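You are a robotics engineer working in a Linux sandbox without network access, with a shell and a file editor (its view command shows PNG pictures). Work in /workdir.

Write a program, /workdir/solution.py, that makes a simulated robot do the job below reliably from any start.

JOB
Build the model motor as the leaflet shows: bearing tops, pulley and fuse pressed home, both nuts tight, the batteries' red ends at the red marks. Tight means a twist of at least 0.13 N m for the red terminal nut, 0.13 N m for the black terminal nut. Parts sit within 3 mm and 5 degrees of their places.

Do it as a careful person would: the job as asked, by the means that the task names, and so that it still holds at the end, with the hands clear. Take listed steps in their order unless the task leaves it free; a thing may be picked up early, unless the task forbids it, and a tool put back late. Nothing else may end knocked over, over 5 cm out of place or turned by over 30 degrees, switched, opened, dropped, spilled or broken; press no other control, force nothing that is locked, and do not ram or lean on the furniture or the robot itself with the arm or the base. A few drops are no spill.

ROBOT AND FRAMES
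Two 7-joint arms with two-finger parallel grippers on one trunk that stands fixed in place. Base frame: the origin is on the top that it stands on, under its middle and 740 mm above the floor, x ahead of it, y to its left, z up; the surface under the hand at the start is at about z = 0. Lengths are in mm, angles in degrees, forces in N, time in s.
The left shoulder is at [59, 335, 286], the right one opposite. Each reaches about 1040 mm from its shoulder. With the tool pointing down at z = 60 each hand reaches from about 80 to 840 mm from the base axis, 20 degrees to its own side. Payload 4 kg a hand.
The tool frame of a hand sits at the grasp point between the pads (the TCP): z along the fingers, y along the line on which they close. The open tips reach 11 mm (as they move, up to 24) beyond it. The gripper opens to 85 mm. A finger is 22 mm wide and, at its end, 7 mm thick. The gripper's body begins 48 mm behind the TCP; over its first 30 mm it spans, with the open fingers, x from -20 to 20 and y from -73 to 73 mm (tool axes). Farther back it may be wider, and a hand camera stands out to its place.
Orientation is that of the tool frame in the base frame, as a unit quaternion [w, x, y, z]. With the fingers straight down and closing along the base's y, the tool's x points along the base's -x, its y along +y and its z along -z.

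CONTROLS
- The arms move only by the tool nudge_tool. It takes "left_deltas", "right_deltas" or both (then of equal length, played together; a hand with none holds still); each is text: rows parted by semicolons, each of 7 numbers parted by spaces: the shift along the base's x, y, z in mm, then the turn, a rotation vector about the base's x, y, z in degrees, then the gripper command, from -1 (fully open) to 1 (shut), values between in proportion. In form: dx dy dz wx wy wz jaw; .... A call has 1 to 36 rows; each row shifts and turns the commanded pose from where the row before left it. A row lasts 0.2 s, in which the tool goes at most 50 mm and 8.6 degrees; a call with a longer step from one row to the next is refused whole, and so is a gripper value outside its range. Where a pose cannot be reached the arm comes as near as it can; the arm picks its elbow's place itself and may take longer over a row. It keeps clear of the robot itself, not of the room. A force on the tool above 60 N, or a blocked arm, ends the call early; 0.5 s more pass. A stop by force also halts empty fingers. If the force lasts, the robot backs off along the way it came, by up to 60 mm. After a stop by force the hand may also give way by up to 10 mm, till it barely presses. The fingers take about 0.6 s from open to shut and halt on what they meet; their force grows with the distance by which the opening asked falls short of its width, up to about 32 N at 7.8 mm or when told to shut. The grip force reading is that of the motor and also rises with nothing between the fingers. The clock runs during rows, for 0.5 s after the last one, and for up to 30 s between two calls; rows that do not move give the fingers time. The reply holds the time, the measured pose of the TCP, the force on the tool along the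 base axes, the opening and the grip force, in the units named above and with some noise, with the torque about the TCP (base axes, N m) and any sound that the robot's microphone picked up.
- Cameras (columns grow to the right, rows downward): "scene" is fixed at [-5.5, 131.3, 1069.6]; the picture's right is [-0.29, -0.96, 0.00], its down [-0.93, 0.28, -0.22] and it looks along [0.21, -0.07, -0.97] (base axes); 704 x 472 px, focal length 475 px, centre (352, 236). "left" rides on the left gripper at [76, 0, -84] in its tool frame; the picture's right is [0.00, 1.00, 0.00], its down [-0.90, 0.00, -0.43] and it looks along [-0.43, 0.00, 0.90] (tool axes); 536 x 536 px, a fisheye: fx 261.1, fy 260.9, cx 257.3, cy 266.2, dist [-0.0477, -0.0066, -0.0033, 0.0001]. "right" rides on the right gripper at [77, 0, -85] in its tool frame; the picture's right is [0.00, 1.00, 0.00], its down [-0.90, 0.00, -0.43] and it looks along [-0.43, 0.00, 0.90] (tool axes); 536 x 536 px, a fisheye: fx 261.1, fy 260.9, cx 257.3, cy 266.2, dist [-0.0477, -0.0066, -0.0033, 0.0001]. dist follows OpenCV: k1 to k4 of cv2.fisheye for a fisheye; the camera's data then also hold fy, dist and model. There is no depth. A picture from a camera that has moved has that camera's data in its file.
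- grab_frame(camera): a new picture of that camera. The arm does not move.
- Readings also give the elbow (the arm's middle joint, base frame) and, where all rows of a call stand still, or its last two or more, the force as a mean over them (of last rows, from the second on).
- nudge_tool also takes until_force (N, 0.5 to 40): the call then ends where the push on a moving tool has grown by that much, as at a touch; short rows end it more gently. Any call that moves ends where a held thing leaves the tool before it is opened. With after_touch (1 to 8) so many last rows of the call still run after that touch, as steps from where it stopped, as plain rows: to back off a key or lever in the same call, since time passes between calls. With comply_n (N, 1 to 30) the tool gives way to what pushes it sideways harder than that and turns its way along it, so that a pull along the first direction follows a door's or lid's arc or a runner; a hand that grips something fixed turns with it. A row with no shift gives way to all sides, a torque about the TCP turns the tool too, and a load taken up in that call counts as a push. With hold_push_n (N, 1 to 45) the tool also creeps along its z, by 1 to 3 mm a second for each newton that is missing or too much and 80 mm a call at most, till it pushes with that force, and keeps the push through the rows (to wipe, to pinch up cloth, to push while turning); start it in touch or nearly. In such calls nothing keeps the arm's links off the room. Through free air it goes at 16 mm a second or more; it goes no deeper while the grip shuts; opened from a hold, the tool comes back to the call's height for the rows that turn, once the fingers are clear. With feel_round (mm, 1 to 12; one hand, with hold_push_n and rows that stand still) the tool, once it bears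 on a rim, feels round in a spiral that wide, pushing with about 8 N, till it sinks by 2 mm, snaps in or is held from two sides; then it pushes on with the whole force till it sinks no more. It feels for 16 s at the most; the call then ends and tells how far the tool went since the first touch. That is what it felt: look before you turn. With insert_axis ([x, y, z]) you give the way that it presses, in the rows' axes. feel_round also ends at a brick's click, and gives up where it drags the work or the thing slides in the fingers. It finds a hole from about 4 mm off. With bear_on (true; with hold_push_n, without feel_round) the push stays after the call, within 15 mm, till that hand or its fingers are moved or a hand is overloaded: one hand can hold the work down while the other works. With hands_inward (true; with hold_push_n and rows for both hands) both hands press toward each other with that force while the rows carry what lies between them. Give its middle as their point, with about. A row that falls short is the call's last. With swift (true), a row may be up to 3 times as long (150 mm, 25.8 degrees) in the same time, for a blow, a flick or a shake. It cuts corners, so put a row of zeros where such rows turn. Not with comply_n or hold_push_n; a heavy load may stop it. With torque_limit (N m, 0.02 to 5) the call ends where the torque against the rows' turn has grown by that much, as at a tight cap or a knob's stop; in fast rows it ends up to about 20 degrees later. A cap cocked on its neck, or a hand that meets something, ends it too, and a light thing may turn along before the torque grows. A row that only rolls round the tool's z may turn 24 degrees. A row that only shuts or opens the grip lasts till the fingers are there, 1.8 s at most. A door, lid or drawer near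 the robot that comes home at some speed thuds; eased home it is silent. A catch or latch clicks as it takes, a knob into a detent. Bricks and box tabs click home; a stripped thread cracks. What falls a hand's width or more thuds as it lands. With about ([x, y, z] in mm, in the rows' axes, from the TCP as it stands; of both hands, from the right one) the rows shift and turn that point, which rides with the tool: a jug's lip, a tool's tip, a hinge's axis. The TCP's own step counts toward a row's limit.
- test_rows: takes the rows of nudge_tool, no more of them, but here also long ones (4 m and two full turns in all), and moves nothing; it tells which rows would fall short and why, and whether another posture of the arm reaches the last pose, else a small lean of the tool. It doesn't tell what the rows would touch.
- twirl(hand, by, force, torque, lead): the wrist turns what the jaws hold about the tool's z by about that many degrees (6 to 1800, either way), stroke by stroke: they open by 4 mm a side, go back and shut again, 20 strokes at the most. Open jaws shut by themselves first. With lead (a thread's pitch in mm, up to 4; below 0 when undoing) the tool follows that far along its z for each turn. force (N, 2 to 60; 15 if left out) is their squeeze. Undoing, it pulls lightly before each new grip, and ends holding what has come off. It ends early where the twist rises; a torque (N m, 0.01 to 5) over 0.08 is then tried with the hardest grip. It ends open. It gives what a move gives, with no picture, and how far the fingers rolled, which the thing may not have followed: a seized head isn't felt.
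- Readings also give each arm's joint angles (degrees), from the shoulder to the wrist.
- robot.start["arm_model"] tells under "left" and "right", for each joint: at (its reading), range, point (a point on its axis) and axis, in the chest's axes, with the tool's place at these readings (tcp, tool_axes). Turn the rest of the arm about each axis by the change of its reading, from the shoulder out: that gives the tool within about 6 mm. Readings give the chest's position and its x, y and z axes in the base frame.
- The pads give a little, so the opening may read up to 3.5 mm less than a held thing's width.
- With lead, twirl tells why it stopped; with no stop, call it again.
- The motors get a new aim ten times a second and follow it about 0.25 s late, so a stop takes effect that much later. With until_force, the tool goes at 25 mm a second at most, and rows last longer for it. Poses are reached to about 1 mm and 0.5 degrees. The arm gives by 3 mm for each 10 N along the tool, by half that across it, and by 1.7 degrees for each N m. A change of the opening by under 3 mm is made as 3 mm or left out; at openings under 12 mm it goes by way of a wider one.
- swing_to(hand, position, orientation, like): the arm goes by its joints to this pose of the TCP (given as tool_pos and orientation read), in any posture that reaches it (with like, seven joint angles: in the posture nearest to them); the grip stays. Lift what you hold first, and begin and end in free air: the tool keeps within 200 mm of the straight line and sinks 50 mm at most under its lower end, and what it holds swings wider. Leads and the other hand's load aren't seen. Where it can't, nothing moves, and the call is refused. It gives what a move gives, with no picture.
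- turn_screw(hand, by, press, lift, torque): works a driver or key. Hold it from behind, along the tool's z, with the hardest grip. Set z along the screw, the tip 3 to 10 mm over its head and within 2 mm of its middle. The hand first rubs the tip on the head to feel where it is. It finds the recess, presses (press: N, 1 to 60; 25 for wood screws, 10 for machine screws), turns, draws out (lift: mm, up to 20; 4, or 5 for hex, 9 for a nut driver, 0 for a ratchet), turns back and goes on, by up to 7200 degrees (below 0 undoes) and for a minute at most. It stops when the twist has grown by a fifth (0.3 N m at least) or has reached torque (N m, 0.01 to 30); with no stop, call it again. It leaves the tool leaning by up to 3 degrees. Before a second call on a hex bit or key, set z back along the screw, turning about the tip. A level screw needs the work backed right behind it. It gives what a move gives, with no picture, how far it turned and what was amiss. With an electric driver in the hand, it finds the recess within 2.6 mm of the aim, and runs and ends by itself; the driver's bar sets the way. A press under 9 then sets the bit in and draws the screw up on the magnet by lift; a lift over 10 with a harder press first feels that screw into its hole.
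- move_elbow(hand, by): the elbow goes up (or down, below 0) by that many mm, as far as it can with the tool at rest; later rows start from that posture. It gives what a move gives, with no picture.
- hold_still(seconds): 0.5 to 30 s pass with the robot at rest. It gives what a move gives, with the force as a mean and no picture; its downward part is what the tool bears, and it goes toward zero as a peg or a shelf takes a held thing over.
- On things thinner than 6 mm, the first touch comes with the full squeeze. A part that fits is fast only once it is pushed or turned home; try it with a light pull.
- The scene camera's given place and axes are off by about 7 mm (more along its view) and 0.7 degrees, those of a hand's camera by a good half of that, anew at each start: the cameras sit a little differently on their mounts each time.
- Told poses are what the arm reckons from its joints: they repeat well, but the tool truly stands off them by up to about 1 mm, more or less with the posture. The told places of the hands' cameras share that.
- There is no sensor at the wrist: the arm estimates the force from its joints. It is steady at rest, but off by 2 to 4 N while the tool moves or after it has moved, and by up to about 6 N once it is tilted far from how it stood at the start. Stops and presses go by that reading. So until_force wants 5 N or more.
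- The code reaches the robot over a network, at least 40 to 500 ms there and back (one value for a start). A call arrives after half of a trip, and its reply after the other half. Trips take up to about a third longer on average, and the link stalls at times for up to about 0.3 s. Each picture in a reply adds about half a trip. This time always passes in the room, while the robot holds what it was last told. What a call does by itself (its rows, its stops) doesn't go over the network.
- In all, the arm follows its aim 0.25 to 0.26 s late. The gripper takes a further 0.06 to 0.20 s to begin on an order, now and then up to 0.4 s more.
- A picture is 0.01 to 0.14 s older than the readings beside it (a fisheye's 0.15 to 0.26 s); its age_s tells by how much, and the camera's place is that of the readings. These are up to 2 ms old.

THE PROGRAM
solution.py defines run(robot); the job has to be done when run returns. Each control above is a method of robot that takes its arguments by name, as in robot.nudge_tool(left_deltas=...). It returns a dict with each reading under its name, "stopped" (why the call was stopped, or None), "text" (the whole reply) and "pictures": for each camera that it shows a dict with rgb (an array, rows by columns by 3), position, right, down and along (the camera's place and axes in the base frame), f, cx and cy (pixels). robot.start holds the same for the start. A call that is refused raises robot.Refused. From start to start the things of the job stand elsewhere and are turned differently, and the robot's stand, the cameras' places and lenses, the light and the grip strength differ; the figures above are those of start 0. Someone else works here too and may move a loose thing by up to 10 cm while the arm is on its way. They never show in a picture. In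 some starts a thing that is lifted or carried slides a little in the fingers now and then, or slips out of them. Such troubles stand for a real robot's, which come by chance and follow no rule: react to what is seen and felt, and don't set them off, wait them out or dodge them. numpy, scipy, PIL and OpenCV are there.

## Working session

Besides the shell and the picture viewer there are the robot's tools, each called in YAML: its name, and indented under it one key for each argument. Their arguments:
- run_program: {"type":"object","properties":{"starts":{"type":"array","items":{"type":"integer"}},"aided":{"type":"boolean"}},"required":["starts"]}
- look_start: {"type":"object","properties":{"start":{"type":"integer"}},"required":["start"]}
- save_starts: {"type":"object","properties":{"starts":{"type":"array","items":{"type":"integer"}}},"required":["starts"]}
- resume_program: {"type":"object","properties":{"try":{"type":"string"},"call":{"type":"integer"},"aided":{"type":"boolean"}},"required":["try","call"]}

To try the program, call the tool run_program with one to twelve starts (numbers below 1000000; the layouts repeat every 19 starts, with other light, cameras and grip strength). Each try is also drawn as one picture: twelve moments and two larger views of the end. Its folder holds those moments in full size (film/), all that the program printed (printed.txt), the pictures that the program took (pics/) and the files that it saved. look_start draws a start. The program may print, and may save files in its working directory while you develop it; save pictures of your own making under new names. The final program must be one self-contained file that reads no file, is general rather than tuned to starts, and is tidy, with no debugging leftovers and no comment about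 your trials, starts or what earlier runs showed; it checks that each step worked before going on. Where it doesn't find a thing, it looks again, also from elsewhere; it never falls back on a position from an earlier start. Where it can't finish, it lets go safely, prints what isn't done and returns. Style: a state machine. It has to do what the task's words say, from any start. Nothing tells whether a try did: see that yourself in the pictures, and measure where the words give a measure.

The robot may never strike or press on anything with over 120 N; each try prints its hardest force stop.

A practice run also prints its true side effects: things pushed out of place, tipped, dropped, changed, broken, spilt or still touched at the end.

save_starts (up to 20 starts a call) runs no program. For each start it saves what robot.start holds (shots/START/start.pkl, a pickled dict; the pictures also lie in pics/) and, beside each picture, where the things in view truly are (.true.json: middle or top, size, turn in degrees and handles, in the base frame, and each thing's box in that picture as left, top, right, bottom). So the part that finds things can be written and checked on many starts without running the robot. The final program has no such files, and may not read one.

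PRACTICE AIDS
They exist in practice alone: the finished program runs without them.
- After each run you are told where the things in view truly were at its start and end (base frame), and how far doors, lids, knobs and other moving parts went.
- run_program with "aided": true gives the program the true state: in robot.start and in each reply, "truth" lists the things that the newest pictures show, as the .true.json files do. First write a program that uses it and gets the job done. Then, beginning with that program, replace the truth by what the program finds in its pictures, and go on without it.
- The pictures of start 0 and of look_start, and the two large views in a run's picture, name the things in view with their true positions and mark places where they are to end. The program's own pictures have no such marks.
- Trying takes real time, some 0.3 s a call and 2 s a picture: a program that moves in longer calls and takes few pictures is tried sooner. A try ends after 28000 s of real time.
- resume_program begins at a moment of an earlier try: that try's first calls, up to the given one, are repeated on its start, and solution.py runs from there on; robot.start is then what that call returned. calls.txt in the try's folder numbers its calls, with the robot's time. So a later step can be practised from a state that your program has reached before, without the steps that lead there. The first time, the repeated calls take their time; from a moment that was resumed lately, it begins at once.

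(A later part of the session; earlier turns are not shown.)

run_program:
  starts: [197,198,199,200,201,202,203,204,206,207,208,209]
  aided: false

```text
start 197: the program ran to its end; ended at 2136 s after 912 calls; force stops 0; side effects: none; picture: runs/059_start197/film.png
truly, at the start (base frame, mm): motor base middle [283.0, -94.0, 34.0], turned 173.0 degrees; steel yoke middle [395.0, 142.0, 28.0], turned 172.0 degrees; red magnet middle [333.0, 286.0, 20.0], turned -1.0 degrees; blue magnet middle [335.0, 249.0, 20.0], turned -124.0 degrees; bearing post middle [440.0, 234.0, 31.0], turned 151.0 degrees; bearing post middle [384.0, -329.0, 31.0], turned 97.0 degrees; wound armature middle [443.0, -332.0, 29.0], turned -95.0 degrees; brush holder middle [284.0, -260.0, 29.0], turned -90.0 degrees; brush holder middle [284.0, -315.0, 29.0], turned -90.0 degrees; fat green battery middle [244.0, 274.0, 18.0], turned 91.0 degrees; fat green battery middle [235.0, 136.0, 18.0], turned -107.0 degrees; bearing top middle [327.0, 148.0, 11.0], turned -3.0 degrees; bearing top middle [398.0, -267.0, 11.0], turned 17.0 degrees; orange pulley middle [352.0, -396.0, 12.0], turned 9.0 degrees; red terminal nut middle [299.0, -372.0, 12.0], turned 24.0 degrees; black terminal nut middle [226.0, -332.0, 13.0], turned -90.0 degrees
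truly, at the end (base frame, mm): motor base middle [282.0, -95.0, 34.0], turned 173.0 degrees; steel yoke middle [302.0, -123.0, 37.0], turned 173.0 degrees; red magnet middle [299.0, -151.0, 58.0], turned 173.0 degrees; blue magnet middle [305.0, -95.0, 58.0], turned -7.0 degrees; bearing post middle [340.0, -128.0, 41.0], turned 173.0 degrees; bearing post middle [217.0, -113.0, 41.0], turned 173.0 degrees; wound armature middle [271.0, -120.0, 58.0], turned 172.0 degrees; brush holder middle [244.0, -143.0, 38.0], turned 173.0 degrees; brush holder middle [250.0, -90.0, 38.0], turned -7.0 degrees; fat green battery middle [294.0, -43.0, 27.0], turned 173.0 degrees; fat green battery middle [355.0, -52.0, 27.0], turned 173.0 degrees; bearing top middle [217.0, -113.0, 68.0], turned 173.0 degrees; bearing top middle [340.0, -128.0, 68.0], turned -7.0 degrees; orange pulley middle [199.0, -110.0, 58.0], turned 83.0 degrees; red terminal nut middle [242.0, -153.0, 69.0], turned -48.0 degrees; black terminal nut middle [251.0, -81.0, 69.0], turned 148.0 degrees
The motor is built.

start 198: the program ran to its end; ended at 2916 s after 1165 calls; force stops 0; side effects: none; picture: runs/059_start198/film.png
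truly, at the start (base frame, mm): motor base middle [302.0, -133.0, 34.0], turned -11.0 degrees; steel yoke middle [433.0, 78.0, 28.0], turned -90.0 degrees; red magnet middle [431.0, 154.0, 20.0], turned 44.0 degrees; blue magnet middle [380.0, 212.0, 20.0], turned 110.0 degrees; bearing post middle [310.0, 17.0, 27.0], turned 112.0 degrees; bearing post middle [339.0, -246.0, 12.0], turned -127.0 degrees; wound armature middle [443.0, -382.0, 29.0], turned -97.0 degrees; brush holder middle [284.0, -310.0, 29.0], turned -90.0 degrees; brush holder middle [308.0, -447.0, 29.0], turned 72.0 degrees; fat green battery middle [275.0, 175.0, 18.0], turned -90.0 degrees; fat green battery middle [100.0, 77.0, 13.0], turned -163.0 degrees; bearing top middle [369.0, 162.0, 11.0], turned -4.0 degrees; bearing top middle [381.0, -336.0, 11.0], turned 67.0 degrees; orange pulley middle [375.0, -435.0, 12.0], turned -90.0 degrees; red terminal nut middle [288.0, -405.0, 12.0], turned 11.0 degrees; black terminal nut middle [244.0, -467.0, 12.0], turned -160.0 degrees
truly, at the end (base frame, mm): motor base middle [302.0, -133.0, 34.0], turned -12.0 degrees; steel yoke middle [284.0, -103.0, 37.0], turned 169.0 degrees; red magnet middle [290.0, -75.0, 58.0], turned -11.0 degrees; blue magnet middle [279.0, -130.0, 58.0], turned 169.0 degrees; bearing post middle [247.0, -95.0, 41.0], turned -12.0 degrees; bearing post middle [368.0, -120.0, 41.0], turned 168.0 degrees; wound armature middle [314.0, -109.0, 58.0], turned -16.0 degrees; brush holder middle [345.0, -88.0, 38.0], turned -10.0 degrees; brush holder middle [334.0, -140.0, 38.0], turned 168.0 degrees; fat green battery middle [225.0, -170.0, 27.0], turned -11.0 degrees; fat green battery middle [286.0, -184.0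, 27.0], turned -12.0 degrees; bearing top middle [247.0, -95.0, 68.0], turned 168.0 degrees; bearing top middle [368.0, -120.0, 68.0], turned -11.0 degrees; orange pulley middle [385.0, -124.0, 58.0], turned -102.0 degrees; red terminal nut middle [346.0, -79.0, 69.0], turned -69.0 degrees; black terminal nut middle [332.0, -149.0, 69.0], turned 31.0 degrees
yoke: the left arm fell 7 mm short
pulley: the right arm was stopped in row 1 (right hand): the held thing left the tool; the commanded pose is now the measured one
black side brush holder: the part would not go in
black nut: the fingers did not close on the part
black nut: the part is not where it was
The motor is built.

start 199: the program ran to its end; ended at 3043 s after 1172 calls; force stops 0; side effects: none; picture: runs/059_start199/film.png
truly, at the start (base frame, mm): motor base middle [327.0, 15.0, 34.0], turned -99.0 degrees; steel yoke middle [433.0, 228.0, 28.0], turned -90.0 degrees; red magnet middle [288.0, 384.0, 20.0], turned 155.0 degrees; blue magnet middle [505.0, 317.0, 15.0], turned 81.0 degrees; bearing post middle [305.0, 269.0, 31.0], turned -21.0 degrees; bearing post middle [347.0, -160.0, 32.0], turned -90.0 degrees; wound armature middle [443.0, -232.0, 29.0], turned -98.0 degrees; brush holder middle [304.0, -281.0, 29.0], turned 129.0 degrees; brush holder middle [283.0, -215.0, 29.0], turned -90.0 degrees; fat green battery middle [275.0, 325.0, 18.0], turned -90.0 degrees; fat green battery middle [250.0, 286.0, 18.0], turned -179.0 degrees; bearing top middle [382.0, 282.0, 11.0], turned 129.0 degrees; bearing top middle [349.0, -229.0, 11.0], turned 71.0 degrees; orange pulley middle [375.0, -285.0, 12.0], turned -90.0 degrees; red terminal nut middle [296.0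, -352.0, 9.0], turned -148.0 degrees; black terminal nut middle [242.0, -315.0, 12.0], turned 43.0 degrees
truly, at the end (base frame, mm): motor base middle [325.0, 14.0, 34.0], turned -99.0 degrees; steel yoke middle [355.0, 33.0, 37.0], turned 81.0 degrees; red magnet middle [382.0, 29.0, 58.0], turned 81.0 degrees; blue magnet middle [327.0, 38.0, 58.0], turned 81.0 degrees; bearing post middle [361.0, 71.0, 41.0], turned -99.0 degrees; bearing post middle [341.0, -51.0, 41.0], turned -99.0 degrees; wound armature middle [350.0, 4.0, 58.0], turned -109.0 degrees; brush holder middle [372.0, -25.0, 38.0], turned -102.0 degrees; brush holder middle [320.0, -17.0, 38.0], turned 81.0 degrees; fat green battery middle [275.0, 28.0, 27.0], turned -99.0 degrees; fat green battery middle [286.0, 89.0, 27.0], turned -99.0 degrees; bearing top middle [361.0, 71.0, 68.0], turned -98.0 degrees; bearing top middle [341.0, -51.0, 68.0], turned -100.0 degrees; orange pulley middle [338.0, -68.0, 58.0], turned -9.0 degrees; red terminal nut middle [381.0, -27.0, 69.0], turned -138.0 degrees; black terminal nut middle [310.0, -16.0, 69.0], turned -7.0 degrees
black side brush holder: the left arm was stopped (left hand): the held thing left the tool; the commanded pose is now the measured one
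black side brush holder: the part is not where it was
black side brush holder: the part has not been found
The motor is built.

start 200: the program ran to its end; ended at 2404 s after 990 calls; force stops 0; side effects: none; picture: runs/059_start200/film.png
truly, at the start (base frame, mm): motor base middle [333.0, 44.0, 34.0], turned -99.0 degrees; steel yoke middle [435.0, 218.0, 28.0], turned 96.0 degrees; red magnet middle [338.0, 250.0, 20.0], turned 71.0 degrees; blue magnet middle [314.0, 293.0, 20.0], turned 153.0 degrees; bearing post middle [486.0, 342.0, 31.0], turned -3.0 degrees; bearing post middle [315.0, -105.0, 26.0], turned -103.0 degrees; wound armature middle [443.0, -232.0, 29.0], turned -96.0 degrees; brush holder middle [283.0, -160.0, 29.0], turned -90.0 degrees; brush holder middle [283.0, -215.0, 29.0], turned -90.0 degrees; fat green battery middle [157.0, 209.0, 13.0], turned 38.0 degrees; fat green battery middle [275.0, 238.0, 18.0], turned -90.0 degrees; bearing top middle [361.0, 305.0, 11.0], turned -96.0 degrees; bearing top middle [347.0, -213.0, 11.0], turned -90.0 degrees; orange pulley middle [383.0, -317.0, 12.0], turned -68.0 degrees; red terminal nut middle [328.0, -265.0, 12.0], turned -170.0 degrees; black terminal nut middle [230.0, -304.0, 12.0], turned -134.0 degrees
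truly, at the end (base frame, mm): motor base middle [332.0, 42.0, 34.0], turned -100.0 degrees; steel yoke middle [361.0, 62.0, 37.0], turned -100.0 degrees; red magnet middle [389.0, 57.0, 58.0], turned -100.0 degrees; blue magnet middle [334.0, 66.0, 58.0], turned 81.0 degrees; bearing post middle [347.0, -23.0, 41.0], turned 81.0 degrees; bearing post middle [368.0, 99.0, 41.0], turned -100.0 degrees; wound armature middle [356.0, 32.0, 58.0], turned -101.0 degrees; brush holder middle [326.0, 11.0, 38.0], turned 81.0 degrees; brush holder middle [378.0, 2.0, 38.0], turned -99.0 degrees; fat green battery middle [283.0, 57.0, 27.0], turned -99.0 degrees; fat green battery middle [293.0, 118.0, 27.0], turned -99.0 degrees; bearing top middle [368.0, 99.0, 68.0], turned -100.0 degrees; bearing top middle [347.0, -23.0, 68.0], turned -100.0 degrees; orange pulley middle [344.0, -40.0, 58.0], turned -10.0 degrees; red terminal nut middle [388.0, 1.0, 69.0], turned -21.0 degrees; black terminal nut middle [317.0, 12.0, 69.0], turned 48.0 degrees
yoke: the part is not where it was
The motor is built.

start 201: the program ran to its end; ended at 2460 s after 1020 calls; force stops 0; side effects: none; picture: runs/059_start201/film.png
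truly, at the start (base frame, mm): motor base middle [222.0, -18.0, 34.0], turned -62.0 degrees; steel yoke middle [376.0, 190.0, 28.0], turned -89.0 degrees; red magnet middle [321.0, 324.0, 20.0], turned -93.0 degrees; blue magnet middle [319.0, 201.0, 20.0], turned -89.0 degrees; bearing post middle [456.0, 244.0, 26.0], turned -177.0 degrees; bearing post middle [344.0, -255.0, 31.0], turned 25.0 degrees; wound armature middle [393.0, -282.0, 29.0], turned -97.0 degrees; brush holder middle [233.0, -210.0, 29.0], turned -90.0 degrees; brush holder middle [234.0, -265.0, 29.0], turned -90.0 degrees; fat green battery middle [204.0, 334.0, 18.0], turned -141.0 degrees; fat green battery middle [100.0, 237.0, 13.0], turned -71.0 degrees; bearing top middle [296.0, 259.0, 11.0], turned -179.0 degrees; bearing top middle [276.0, -307.0, 11.0], turned -11.0 degrees; orange pulley middle [325.0, -323.0, 12.0], turned -44.0 degrees; red terminal nut middle [257.0, -356.0, 12.0], turned -1.0 degrees; black terminal nut middle [232.0, -400.0, 9.0], turned 12.0 degrees
truly, at the end (base frame, mm): motor base middle [223.0, -18.0, 34.0], turned -62.0 degrees; steel yoke middle [235.0, 15.0, 37.0], turned 118.0 degrees; red magnet middle [259.0, 29.0, 58.0], turned -62.0 degrees; blue magnet middle [210.0, 2.0, 58.0], turned -62.0 degrees; bearing post middle [275.0, -60.0, 41.0], turned 118.0 degrees; bearing post middle [216.0, 49.0, 41.0], turned -62.0 degrees; wound armature middle [249.0, -11.0, 58.0], turned -63.0 degrees; brush holder middle [285.0, -21.0, 38.0], turned -62.0 degrees; brush holder middle [238.0, -46.0, 38.0], turned 117.0 degrees; fat green battery middle [145.0, 18.0, 27.0], turned -62.0 degrees; fat green battery middle [174.0, -37.0, 27.0], turned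 -62.0 degrees; bearing top middle [217.0, 49.0, 67.0], turned -62.0 degrees; bearing top middle [275.0, -60.0, 68.0], turned 118.0 degrees; orange pulley middle [283.0, -75.0, 58.0], turned 28.0 degrees; red terminal nut middle [293.0, -16.0, 69.0], turned 169.0 degrees; black terminal nut middle [230.0, -50.0, 69.0], turned -145.0 degrees
pulley: the right arm was stopped (right hand): the held thing left the tool; the commanded pose is now the measured one
front battery: the right arm was stopped in row 4 (right hand): the held thing left the tool; the commanded pose is now the measured one
The motor is built.

start 202: the program ran to its end; ended at 3899 s after 1581 calls; force stops 0; side effects: none; picture: runs/059_start202/film.png
truly, at the start (base frame, mm): motor base middle [281.0, 60.0, 34.0], turned 14.0 degrees; steel yoke middle [444.0, 279.0, 28.0], turned -3.0 degrees; red magnet middle [397.0, 429.0, 20.0], turned 64.0 degrees; blue magnet middle [313.0, 278.0, 20.0], turned -39.0 degrees; bearing post middle [382.0, 291.0, 31.0], turned -36.0 degrees; bearing post middle [390.0, -113.0, 31.0], turned 8.0 degrees; wound armature middle [443.0, -182.0, 29.0], turned -96.0 degrees; brush holder middle [446.0, -51.0, 8.0], turned -125.0 degrees; brush holder middle [283.0, -165.0, 29.0], turned -90.0 degrees; fat green battery middle [246.0, 360.0, 18.0], turned -92.0 degrees; fat green battery middle [153.0, 425.0, 13.0], turned 113.0 degrees; bearing top middle [318.0, 372.0, 11.0], turned 179.0 degrees; bearing top middle [374.0, -174.0, 11.0], turned -93.0 degrees; orange pulley middle [361.0, -269.0, 12.0], turned -106.0 degrees; red terminal nut middle [310.0, -225.0, 12.0], turned -90.0 degrees; black terminal nut middle [168.0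, -197.0, 7.0], turned 69.0 degrees
truly, at the end (base frame, mm): motor base middle [281.0, 62.0, 34.0], turned 15.0 degrees; steel yoke middle [251.0, 81.0, 37.0], turned -165.0 degrees; red magnet middle [244.0, 108.0, 58.0], turned 15.0 degrees; blue magnet middle [259.0, 54.0, 58.0], turned 15.0 degrees; bearing post middle [334.0, 103.0, 41.0], turned -165.0 degrees; bearing post middle [214.0, 72.0, 41.0], turned 15.0 degrees; wound armature middle [281.0, 89.0, 58.0], turned 16.0 degrees; brush holder middle [312.0, 70.0, 38.0], turned -165.0 degrees; brush holder middle [298.0, 121.0, 38.0], turned 14.0 degrees; fat green battery middle [228.0, -7.0, 27.0], turned 15.0 degrees; fat green battery middle [288.0, 9.0, 27.0], turned 14.0 degrees; bearing top middle [334.0, 103.0, 68.0], turned -164.0 degrees; bearing top middle [214.0, 72.0, 68.0], turned -165.0 degrees; orange pulley middle [351.0, 107.0, 58.0], turned -75.0 degrees; red terminal nut middle [296.0, 131.0, 69.0], turned -168.0 degrees; black terminal nut middle [315.0, 61.0, 69.0], turned 65.0 degrees
yoke: the left arm was stopped in row 4 (left hand): the held thing left the tool; the commanded pose is now the measured one
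red side brush holder: the left arm was stopped (left hand): the held thing left the tool; the commanded pose is now the measured one
black side brush holder: the fingers did not close on the part
red nut: the left arm was stopped (left hand): the held thing left the tool; the commanded pose is now the measured one
fuse: the part would not go in
fuse: the part would not go in
fuse: the part would not go in
fuse: the right arm was stopped (right hand): the held thing left the tool; the commanded pose is now the measured one
fuse: the part is not where it was
fuse: there is no way to take the part
fuse: the part is not where it was
rear battery: the right arm was stopped (right hand): the held thing left the tool; the commanded pose is now the measured one
rear battery: the right arm was stopped in row 4 (right hand): the held thing left the tool; the commanded pose is now the measured one
front battery: the left arm was stopped in row 4 (left hand): the held thing left the tool; the commanded pose is now the measured one
The motor is built.

start 203: the program ran to its end; ended at 2275 s after 1176 calls; force stops 0; side effects: none; picture: runs/059_start203/film.png
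truly, at the start (base frame, mm): motor base middle [283.0, -87.0, 34.0], turned -88.0 degrees; steel yoke middle [433.0, 128.0, 28.0], turned -90.0 degrees; red magnet middle [324.0, 259.0, 20.0], turned 100.0 degrees; blue magnet middle [342.0, 208.0, 20.0], turned -14.0 degrees; bearing post middle [416.0, 181.0, 31.0], turned -166.0 degrees; bearing post middle [393.0, -344.0, 31.0], turned -65.0 degrees; wound armature middle [443.0, -332.0, 29.0], turned -137.0 degrees; brush holder middle [284.0, -260.0, 29.0], turned -90.0 degrees; brush holder middle [284.0, -315.0, 29.0], turned -90.0 degrees; fat green battery middle [53.0, 240.0, 13.0], turned 157.0 degrees; fat green battery middle [275.0, 138.0, 18.0], turned -90.0 degrees; bearing top middle [312.0, 159.0, 11.0], turned 3.0 degrees; bearing top middle [347.0, -312.0, 11.0], turned -90.0 degrees; orange pulley middle [348.0, -388.0, 12.0], turned -99.0 degrees; red terminal nut middle [323.0, -522.0, 9.0], turned -89.0 degrees; black terminal nut middle [204.0, -450.0, 7.0], turned 158.0 degrees
truly, at the end (base frame, mm): motor base middle [283.0, -87.0, 34.0], turned -88.0 degrees; steel yoke middle [308.0, -62.0, 37.0], turned 92.0 degrees; red magnet middle [337.0, -61.0, 58.0], turned -87.0 degrees; blue magnet middle [281.0, -63.0, 58.0], turned -88.0 degrees; bearing post middle [306.0, -24.0, 41.0], turned -88.0 degrees; bearing post middle [311.0, -148.0, 41.0], turned -88.0 degrees; wound armature middle [309.0, -93.0, 58.0], turned -73.0 degrees; brush holder middle [283.0, -260.0, 29.0], turned -90.0 degrees; brush holder middle [283.0, -315.0, 29.0], turned -90.0 degrees; fat green battery middle [53.0, 240.0, 13.0], turned 157.0 degrees; fat green battery middle [275.0, 138.0, 18.0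], turned -90.0 degrees; bearing top middle [306.0, -24.0, 68.0], turned -88.0 degrees; bearing top middle [311.0, -148.0, 69.0], turned -88.0 degrees; orange pulley middle [348.0, -388.0, 12.0], turned -99.0 degrees; red terminal nut middle [323.0, -522.0, 9.0], turned -89.0 degrees; black terminal nut middle [204.0, -450.0, 7.0], turned 158.0 degrees
front bearing top: the part has slipped out of the fingers
front bearing top: the part is not where it was
front bearing top: the part has not been found
front bearing top: the part has not been found
front bearing top: there is no way to take the part
front bearing top: the part is not where it was
front bearing top: the part has not been found
Not done: front bearing top, pulley, red side brush holder, black side brush holder, red nut, black nut, fuse, rear battery, front battery

start 204: the program ran to its end; ended at 2066 s after 950 calls; force stops 0; side effects: none; picture: runs/059_start204/film.png
truly, at the start (base frame, mm): motor base middle [279.0, -8.0, 34.0], turned -14.0 degrees; steel yoke middle [392.0, 183.0, 28.0], turned -33.0 degrees; red magnet middle [405.0, 265.0, 20.0], turned -90.0 degrees; blue magnet middle [429.0, 323.0, 20.0], turned -117.0 degrees; bearing post middle [322.0, 242.0, 31.0], turned 114.0 degrees; bearing post middle [331.0, -202.0, 31.0], turned -68.0 degrees; wound armature middle [393.0, -282.0, 29.0], turned -97.0 degrees; brush holder middle [233.0, -210.0, 29.0], turned -90.0 degrees; brush holder middle [361.0, -398.0, 24.0], turned 115.0 degrees; fat green battery middle [14.0, 193.0, 13.0], turned 26.0 degrees; fat green battery middle [59.0, 126.0, 13.0], turned 174.0 degrees; bearing top middle [261.0, 209.0, 11.0], turned 173.0 degrees; bearing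 top middle [297.0, -262.0, 11.0], turned -90.0 degrees; orange pulley middle [325.0, -335.0, 12.0], turned -90.0 degrees; red terminal nut middle [243.0, -360.0, 12.0], turned 156.0 degrees; black terminal nut middle [195.0, -309.0, 12.0], turned -67.0 degrees
truly, at the end (base frame, mm): motor base middle [280.0, -3.0, 34.0], turned -13.0 degrees; steel yoke middle [263.0, 27.0, 37.0], turned -13.0 degrees; red magnet middle [270.0, 54.0, 58.0], turned 167.0 degrees; blue magnet middle [257.0, 0.0, 58.0], turned -13.0 degrees; bearing post middle [226.0, 36.0, 41.0], turned -13.0 degrees; bearing post middle [346.0, 7.0, 41.0], turned 167.0 degrees; wound armature middle [293.0, 20.0, 58.0], turned -7.0 degrees; brush holder middle [323.0, 41.0, 38.0], turned -13.0 degrees; brush holder middle [311.0, -11.0, 38.0], turned 166.0 degrees; fat green battery middle [263.0, -51.0, 27.0], turned -13.0 degrees; fat green battery middle [204.0, -39.0, 27.0], turned -13.0 degrees; bearing top middle [226.0, 36.0, 68.0], turned -14.0 degrees; bearing top middle [346.0, 7.0, 68.0], turned 166.0 degrees; orange pulley middle [364.0, 3.0, 58.0], turned 77.0 degrees; red terminal nut middle [325.0, 50.0, 69.0], turned 9.0 degrees; black terminal nut middle [309.0, -20.0, 69.0], turned -38.0 degrees
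front battery: the right arm was stopped in row 4 (right hand): the held thing left the tool; the commanded pose is now the measured one
The motor is built.

start 206: the program ran to its end; ended at 2305 s after 946 calls; force stops 0; side effects: none; picture: runs/059_start206/film.png
truly, at the start (base frame, mm): motor base middle [288.0, -87.0, 34.0], turned -157.0 degrees; steel yoke middle [433.0, 128.0, 28.0], turned -90.0 degrees; red magnet middle [417.0, 68.0, 15.0], turned -154.0 degrees; blue magnet middle [474.0, 235.0, 20.0], turned 149.0 degrees; bearing post middle [436.0, 280.0, 31.0], turned 120.0 degrees; bearing post middle [371.0, -325.0, 31.0], turned -148.0 degrees; wound armature middle [443.0, -332.0, 29.0], turned -98.0 degrees; brush holder middle [283.0, -260.0, 29.0], turned -90.0 degrees; brush holder middle [284.0, -315.0, 29.0], turned -90.0 degrees; fat green battery middle [101.0, 191.0, 13.0], turned -107.0 degrees; fat green battery middle [170.0, 83.0, 13.0], turned 72.0 degrees; bearing top middle [358.0, 158.0, 11.0], turned -31.0 degrees; bearing top middle [337.0, -339.0, 11.0], turned -2.0 degrees; orange pulley middle [389.0, -408.0, 12.0], turned 44.0 degrees; red terminal nut middle [340.0, -409.0, 12.0], turned -137.0 degrees; black terminal nut middle [236.0, -368.0, 12.0], turned 117.0 degrees
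truly, at the end (base frame, mm): motor base middle [287.0, -87.0, 34.0], turned -157.0 degrees; steel yoke middle [319.0, -102.0, 37.0], turned 23.0 degrees; red magnet middle [330.0, -127.0, 58.0], turned 23.0 degrees; blue magnet middle [308.0, -76.0, 58.0], turned -156.0 degrees; bearing post middle [354.0, -87.0, 41.0], turned -157.0 degrees; bearing post middle [239.0, -135.0, 41.0], turned -157.0 degrees; wound armature middle [289.0, -114.0, 58.0], turned -158.0 degrees; brush holder middle [277.0, -147.0, 38.0], turned -157.0 degrees; brush holder middle [257.0, -99.0, 38.0], turned 23.0 degrees; fat green battery middle [273.0, -37.0, 27.0], turned -156.0 degrees; fat green battery middle [329.0, -12.0, 27.0], turned -157.0 degrees; bearing top middle [354.0, -87.0, 68.0], turned -157.0 degrees; bearing top middle [239.0, -135.0, 68.0], turned -157.0 degrees; orange pulley middle [223.0, -142.0, 58.0], turned -67.0 degrees; red terminal nut middle [281.0, -157.0, 69.0], turned -40.0 degrees; black terminal nut middle [253.0, -90.0, 69.0], turned -116.0 degrees
fuse: the left arm was stopped in row 4 (left hand): the held thing left the tool; the commanded pose is now the measured one
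The motor is built.

start 207: the program ran to its end; ended at 2864 s after 1321 calls; force stops 0; side effects: none; picture: runs/059_start207/film.png
truly, at the start (base frame, mm): motor base middle [218.0, 10.0, 34.0], turned 4.0 degrees; steel yoke middle [383.0, 178.0, 28.0], turned -90.0 degrees; red magnet middle [400.0, 221.0, 20.0], turned -7.0 degrees; blue magnet middle [281.0, 309.0, 20.0], turned 92.0 degrees; bearing post middle [242.0, 331.0, 31.0], turned 100.0 degrees; bearing post middle [313.0, -105.0, 16.0], turned 25.0 degrees; wound armature middle [393.0, -282.0, 29.0], turned -98.0 degrees; brush holder middle [253.0, -364.0, 29.0], turned -107.0 degrees; brush holder middle [234.0, -265.0, 29.0], turned -90.0 degrees; fat green battery middle [191.0, 175.0, 18.0], turned -74.0 degrees; fat green battery middle [72.0, 189.0, 13.0], turned -57.0 degrees; bearing top middle [254.0, 174.0, 11.0], turned 39.0 degrees; bearing top middle [334.0, -272.0, 11.0], turned -159.0 degrees; orange pulley middle [311.0, -367.0, 12.0], turned -95.0 degrees; red terminal nut middle [286.0, -325.0, 12.0], turned 89.0 degrees; black terminal nut middle [197.0, -299.0, 12.0], turned -23.0 degrees
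truly, at the end (base frame, mm): motor base middle [217.0, 11.0, 34.0], turned 4.0 degrees; steel yoke middle [192.0, 35.0, 37.0], turned -176.0 degrees; red magnet middle [190.0, 62.0, 58.0], turned 4.0 degrees; blue magnet middle [194.0, 7.0, 58.0], turned -176.0 degrees; bearing post middle [154.0, 32.0, 41.0], turned -176.0 degrees; bearing post middle [277.0, 41.0, 41.0], turned 4.0 degrees; wound armature middle [223.0, 37.0, 58.0], turned 0.0 degrees; brush holder middle [249.0, 12.0, 38.0], turned -175.0 degrees; brush holder middle [245.0, 66.0, 38.0], turned 4.0 degrees; fat green battery middle [154.0, -46.0, 27.0], turned 5.0 degrees; fat green battery middle [216.0, -43.0, 27.0], turned 4.0 degrees; bearing top middle [154.0, 32.0, 68.0], turned 5.0 degrees; bearing top middle [277.0, 41.0, 68.0], turned 5.0 degrees; orange pulley middle [295.0, 42.0, 58.0], turned 94.0 degrees; red terminal nut middle [245.0, 75.0, 69.0], turned -46.0 degrees; black terminal nut middle [250.0, 3.0, 69.0], turned 35.0 degrees
front post: the right arm was stopped in row 4 (right hand): the held thing left the tool; the commanded pose is now the measured one
front post: the right arm was stopped (right hand): the held thing left the tool; the commanded pose is now the measured one
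black side brush holder: the right arm was stopped (right hand): the held thing left the tool; the commanded pose is now the measured one
black side brush holder: the part has not been found
black side brush holder: the fingers did not close on the part
black side brush holder: the part is not where it was
fuse: the right arm was stopped in row 4 (right hand): the held thing left the tool; the commanded pose is now the measured one
The motor is built.

start 208: the program ran to its end; ended at 2665 s after 1079 calls; force stops 0; side effects: none; picture: runs/059_start208/film.png
truly, at the start (base frame, mm): motor base middle [266.0, 45.0, 34.0], turned 155.0 degrees; steel yoke middle [435.0, 242.0, 28.0], turned 66.0 degrees; red magnet middle [395.0, 381.0, 20.0], turned 43.0 degrees; blue magnet middle [313.0, 355.0, 20.0], turned -31.0 degrees; bearing post middle [467.0, 345.0, 31.0], turned 95.0 degrees; bearing post middle [392.0, -152.0, 31.0], turned -45.0 degrees; wound armature middle [443.0, -232.0, 29.0], turned -91.0 degrees; brush holder middle [283.0, -160.0, 29.0], turned -90.0 degrees; brush holder middle [295.0, -295.0, 29.0], turned 110.0 degrees; fat green battery middle [124.0, 226.0, 13.0], turned 29.0 degrees; fat green battery middle [257.0, 283.0, 18.0], turned -17.0 degrees; bearing top middle [347.0, 273.0, 11.0], turned -90.0 degrees; bearing top middle [347.0, -212.0, 11.0], turned -90.0 degrees; orange pulley middle [375.0, -285.0, 12.0], turned -90.0 degrees; red terminal nut middle [293.0, -379.0, 9.0], turned -24.0 degrees; black terminal nut middle [58.0, -244.0, 7.0], turned -150.0 degrees
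truly, at the end (base frame, mm): motor base middle [263.0, 48.0, 34.0], turned 154.0 degrees; steel yoke middle [273.0, 14.0, 37.0], turned 154.0 degrees; red magnet middle [261.0, -11.0, 58.0], turned -26.0 degrees; blue magnet middle [286.0, 39.0, 58.0], turned -26.0 degrees; bearing post middle [307.0, -3.0, 41.0], turned -26.0 degrees; bearing post middle [196.0, 52.0, 41.0], turned -26.0 degrees; wound armature middle [245.0, 28.0, 58.0], turned 154.0 degrees; brush holder middle [211.0, 15.0, 38.0], turned 154.0 degrees; brush holder middle [235.0, 62.0, 38.0], turned -26.0 degrees; fat green battery middle [292.0, 93.0, 27.0], turned 154.0 degrees; fat green battery middle [347.0, 66.0, 27.0], turned 154.0 degrees; bearing top middle [307.0, -3.0, 68.0], turned -26.0 degrees; bearing top middle [196.0, 52.0, 68.0], turned -26.0 degrees; orange pulley middle [180.0, 61.0, 58.0], turned 64.0 degrees; red terminal nut middle [207.0, 7.0, 69.0], turned -17.0 degrees; black terminal nut middle [239.0, 71.0, 69.0], turned 166.0 degrees
rear bearing top: the fingers did not close on the part
front bearing top: the part is not where it was
front bearing top: the part is not in its seat
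The motor is built.

start 209: the program ran to its end; ended at 2513 s after 1039 calls; force stops 0; side effects: none; picture: runs/059_start209/film.png
truly, at the start (base frame, mm): motor base middle [277.0, 32.0, 34.0], turned -24.0 degrees; steel yoke middle [440.0, 236.0, 28.0], turned 170.0 degrees; red magnet middle [365.0, 331.0, 20.0], turned -158.0 degrees; blue magnet middle [319.0, 303.0, 20.0], turned -94.0 degrees; bearing post middle [404.0, 378.0, 31.0], turned 50.0 degrees; bearing post middle [384.0, -174.0, 31.0], turned 109.0 degrees; wound armature middle [443.0, -232.0, 29.0], turned -98.0 degrees; brush holder middle [283.0, -160.0, 29.0], turned -90.0 degrees; brush holder middle [388.0, -380.0, 9.0], turned -9.0 degrees; fat green battery middle [127.0, 194.0, 13.0], turned -99.0 degrees; fat green battery middle [264.0, 236.0, 18.0], turned -92.0 degrees; bearing top middle [359.0, 275.0, 11.0], turned 49.0 degrees; bearing top middle [372.0, -219.0, 11.0], turned -152.0 degrees; orange pulley middle [375.0, -285.0, 12.0], turned -90.0 degrees; red terminal nut middle [313.0, -364.0, 9.0], turned 10.0 degrees; black terminal nut middle [186.0, -280.0, 9.0], turned -27.0 degrees
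truly, at the end (base frame, mm): motor base middle [276.0, 35.0, 34.0], turned -23.0 degrees; steel yoke middle [264.0, 68.0, 37.0], turned -23.0 degrees; red magnet middle [275.0, 93.0, 58.0], turned 157.0 degrees; blue magnet middle [254.0, 42.0, 58.0], turned -23.0 degrees; bearing post middle [344.0, 35.0, 41.0], turned -22.0 degrees; bearing post middle [229.0, 82.0, 41.0], turned 157.0 degrees; wound armature middle [293.0, 56.0, 58.0], turned -28.0 degrees; brush holder middle [326.0, 71.0, 38.0], turned -24.0 degrees; brush holder middle [306.0, 22.0, 38.0], turned 156.0 degrees; fat green battery middle [251.0, -10.0, 27.0], turned -23.0 degrees; fat green battery middle [194.0, 15.0, 27.0], turned -23.0 degrees; bearing top middle [344.0, 35.0, 68.0], turned 157.0 degrees; bearing top middle [229.0, 82.0, 68.0], turned -22.0 degrees; orange pulley middle [360.0, 28.0, 58.0], turned -113.0 degrees; red terminal nut middle [330.0, 79.0, 69.0], turned -120.0 degrees; black terminal nut middle [302.0, 13.0, 70.0], turned 124.0 degrees
The motor is built.
```

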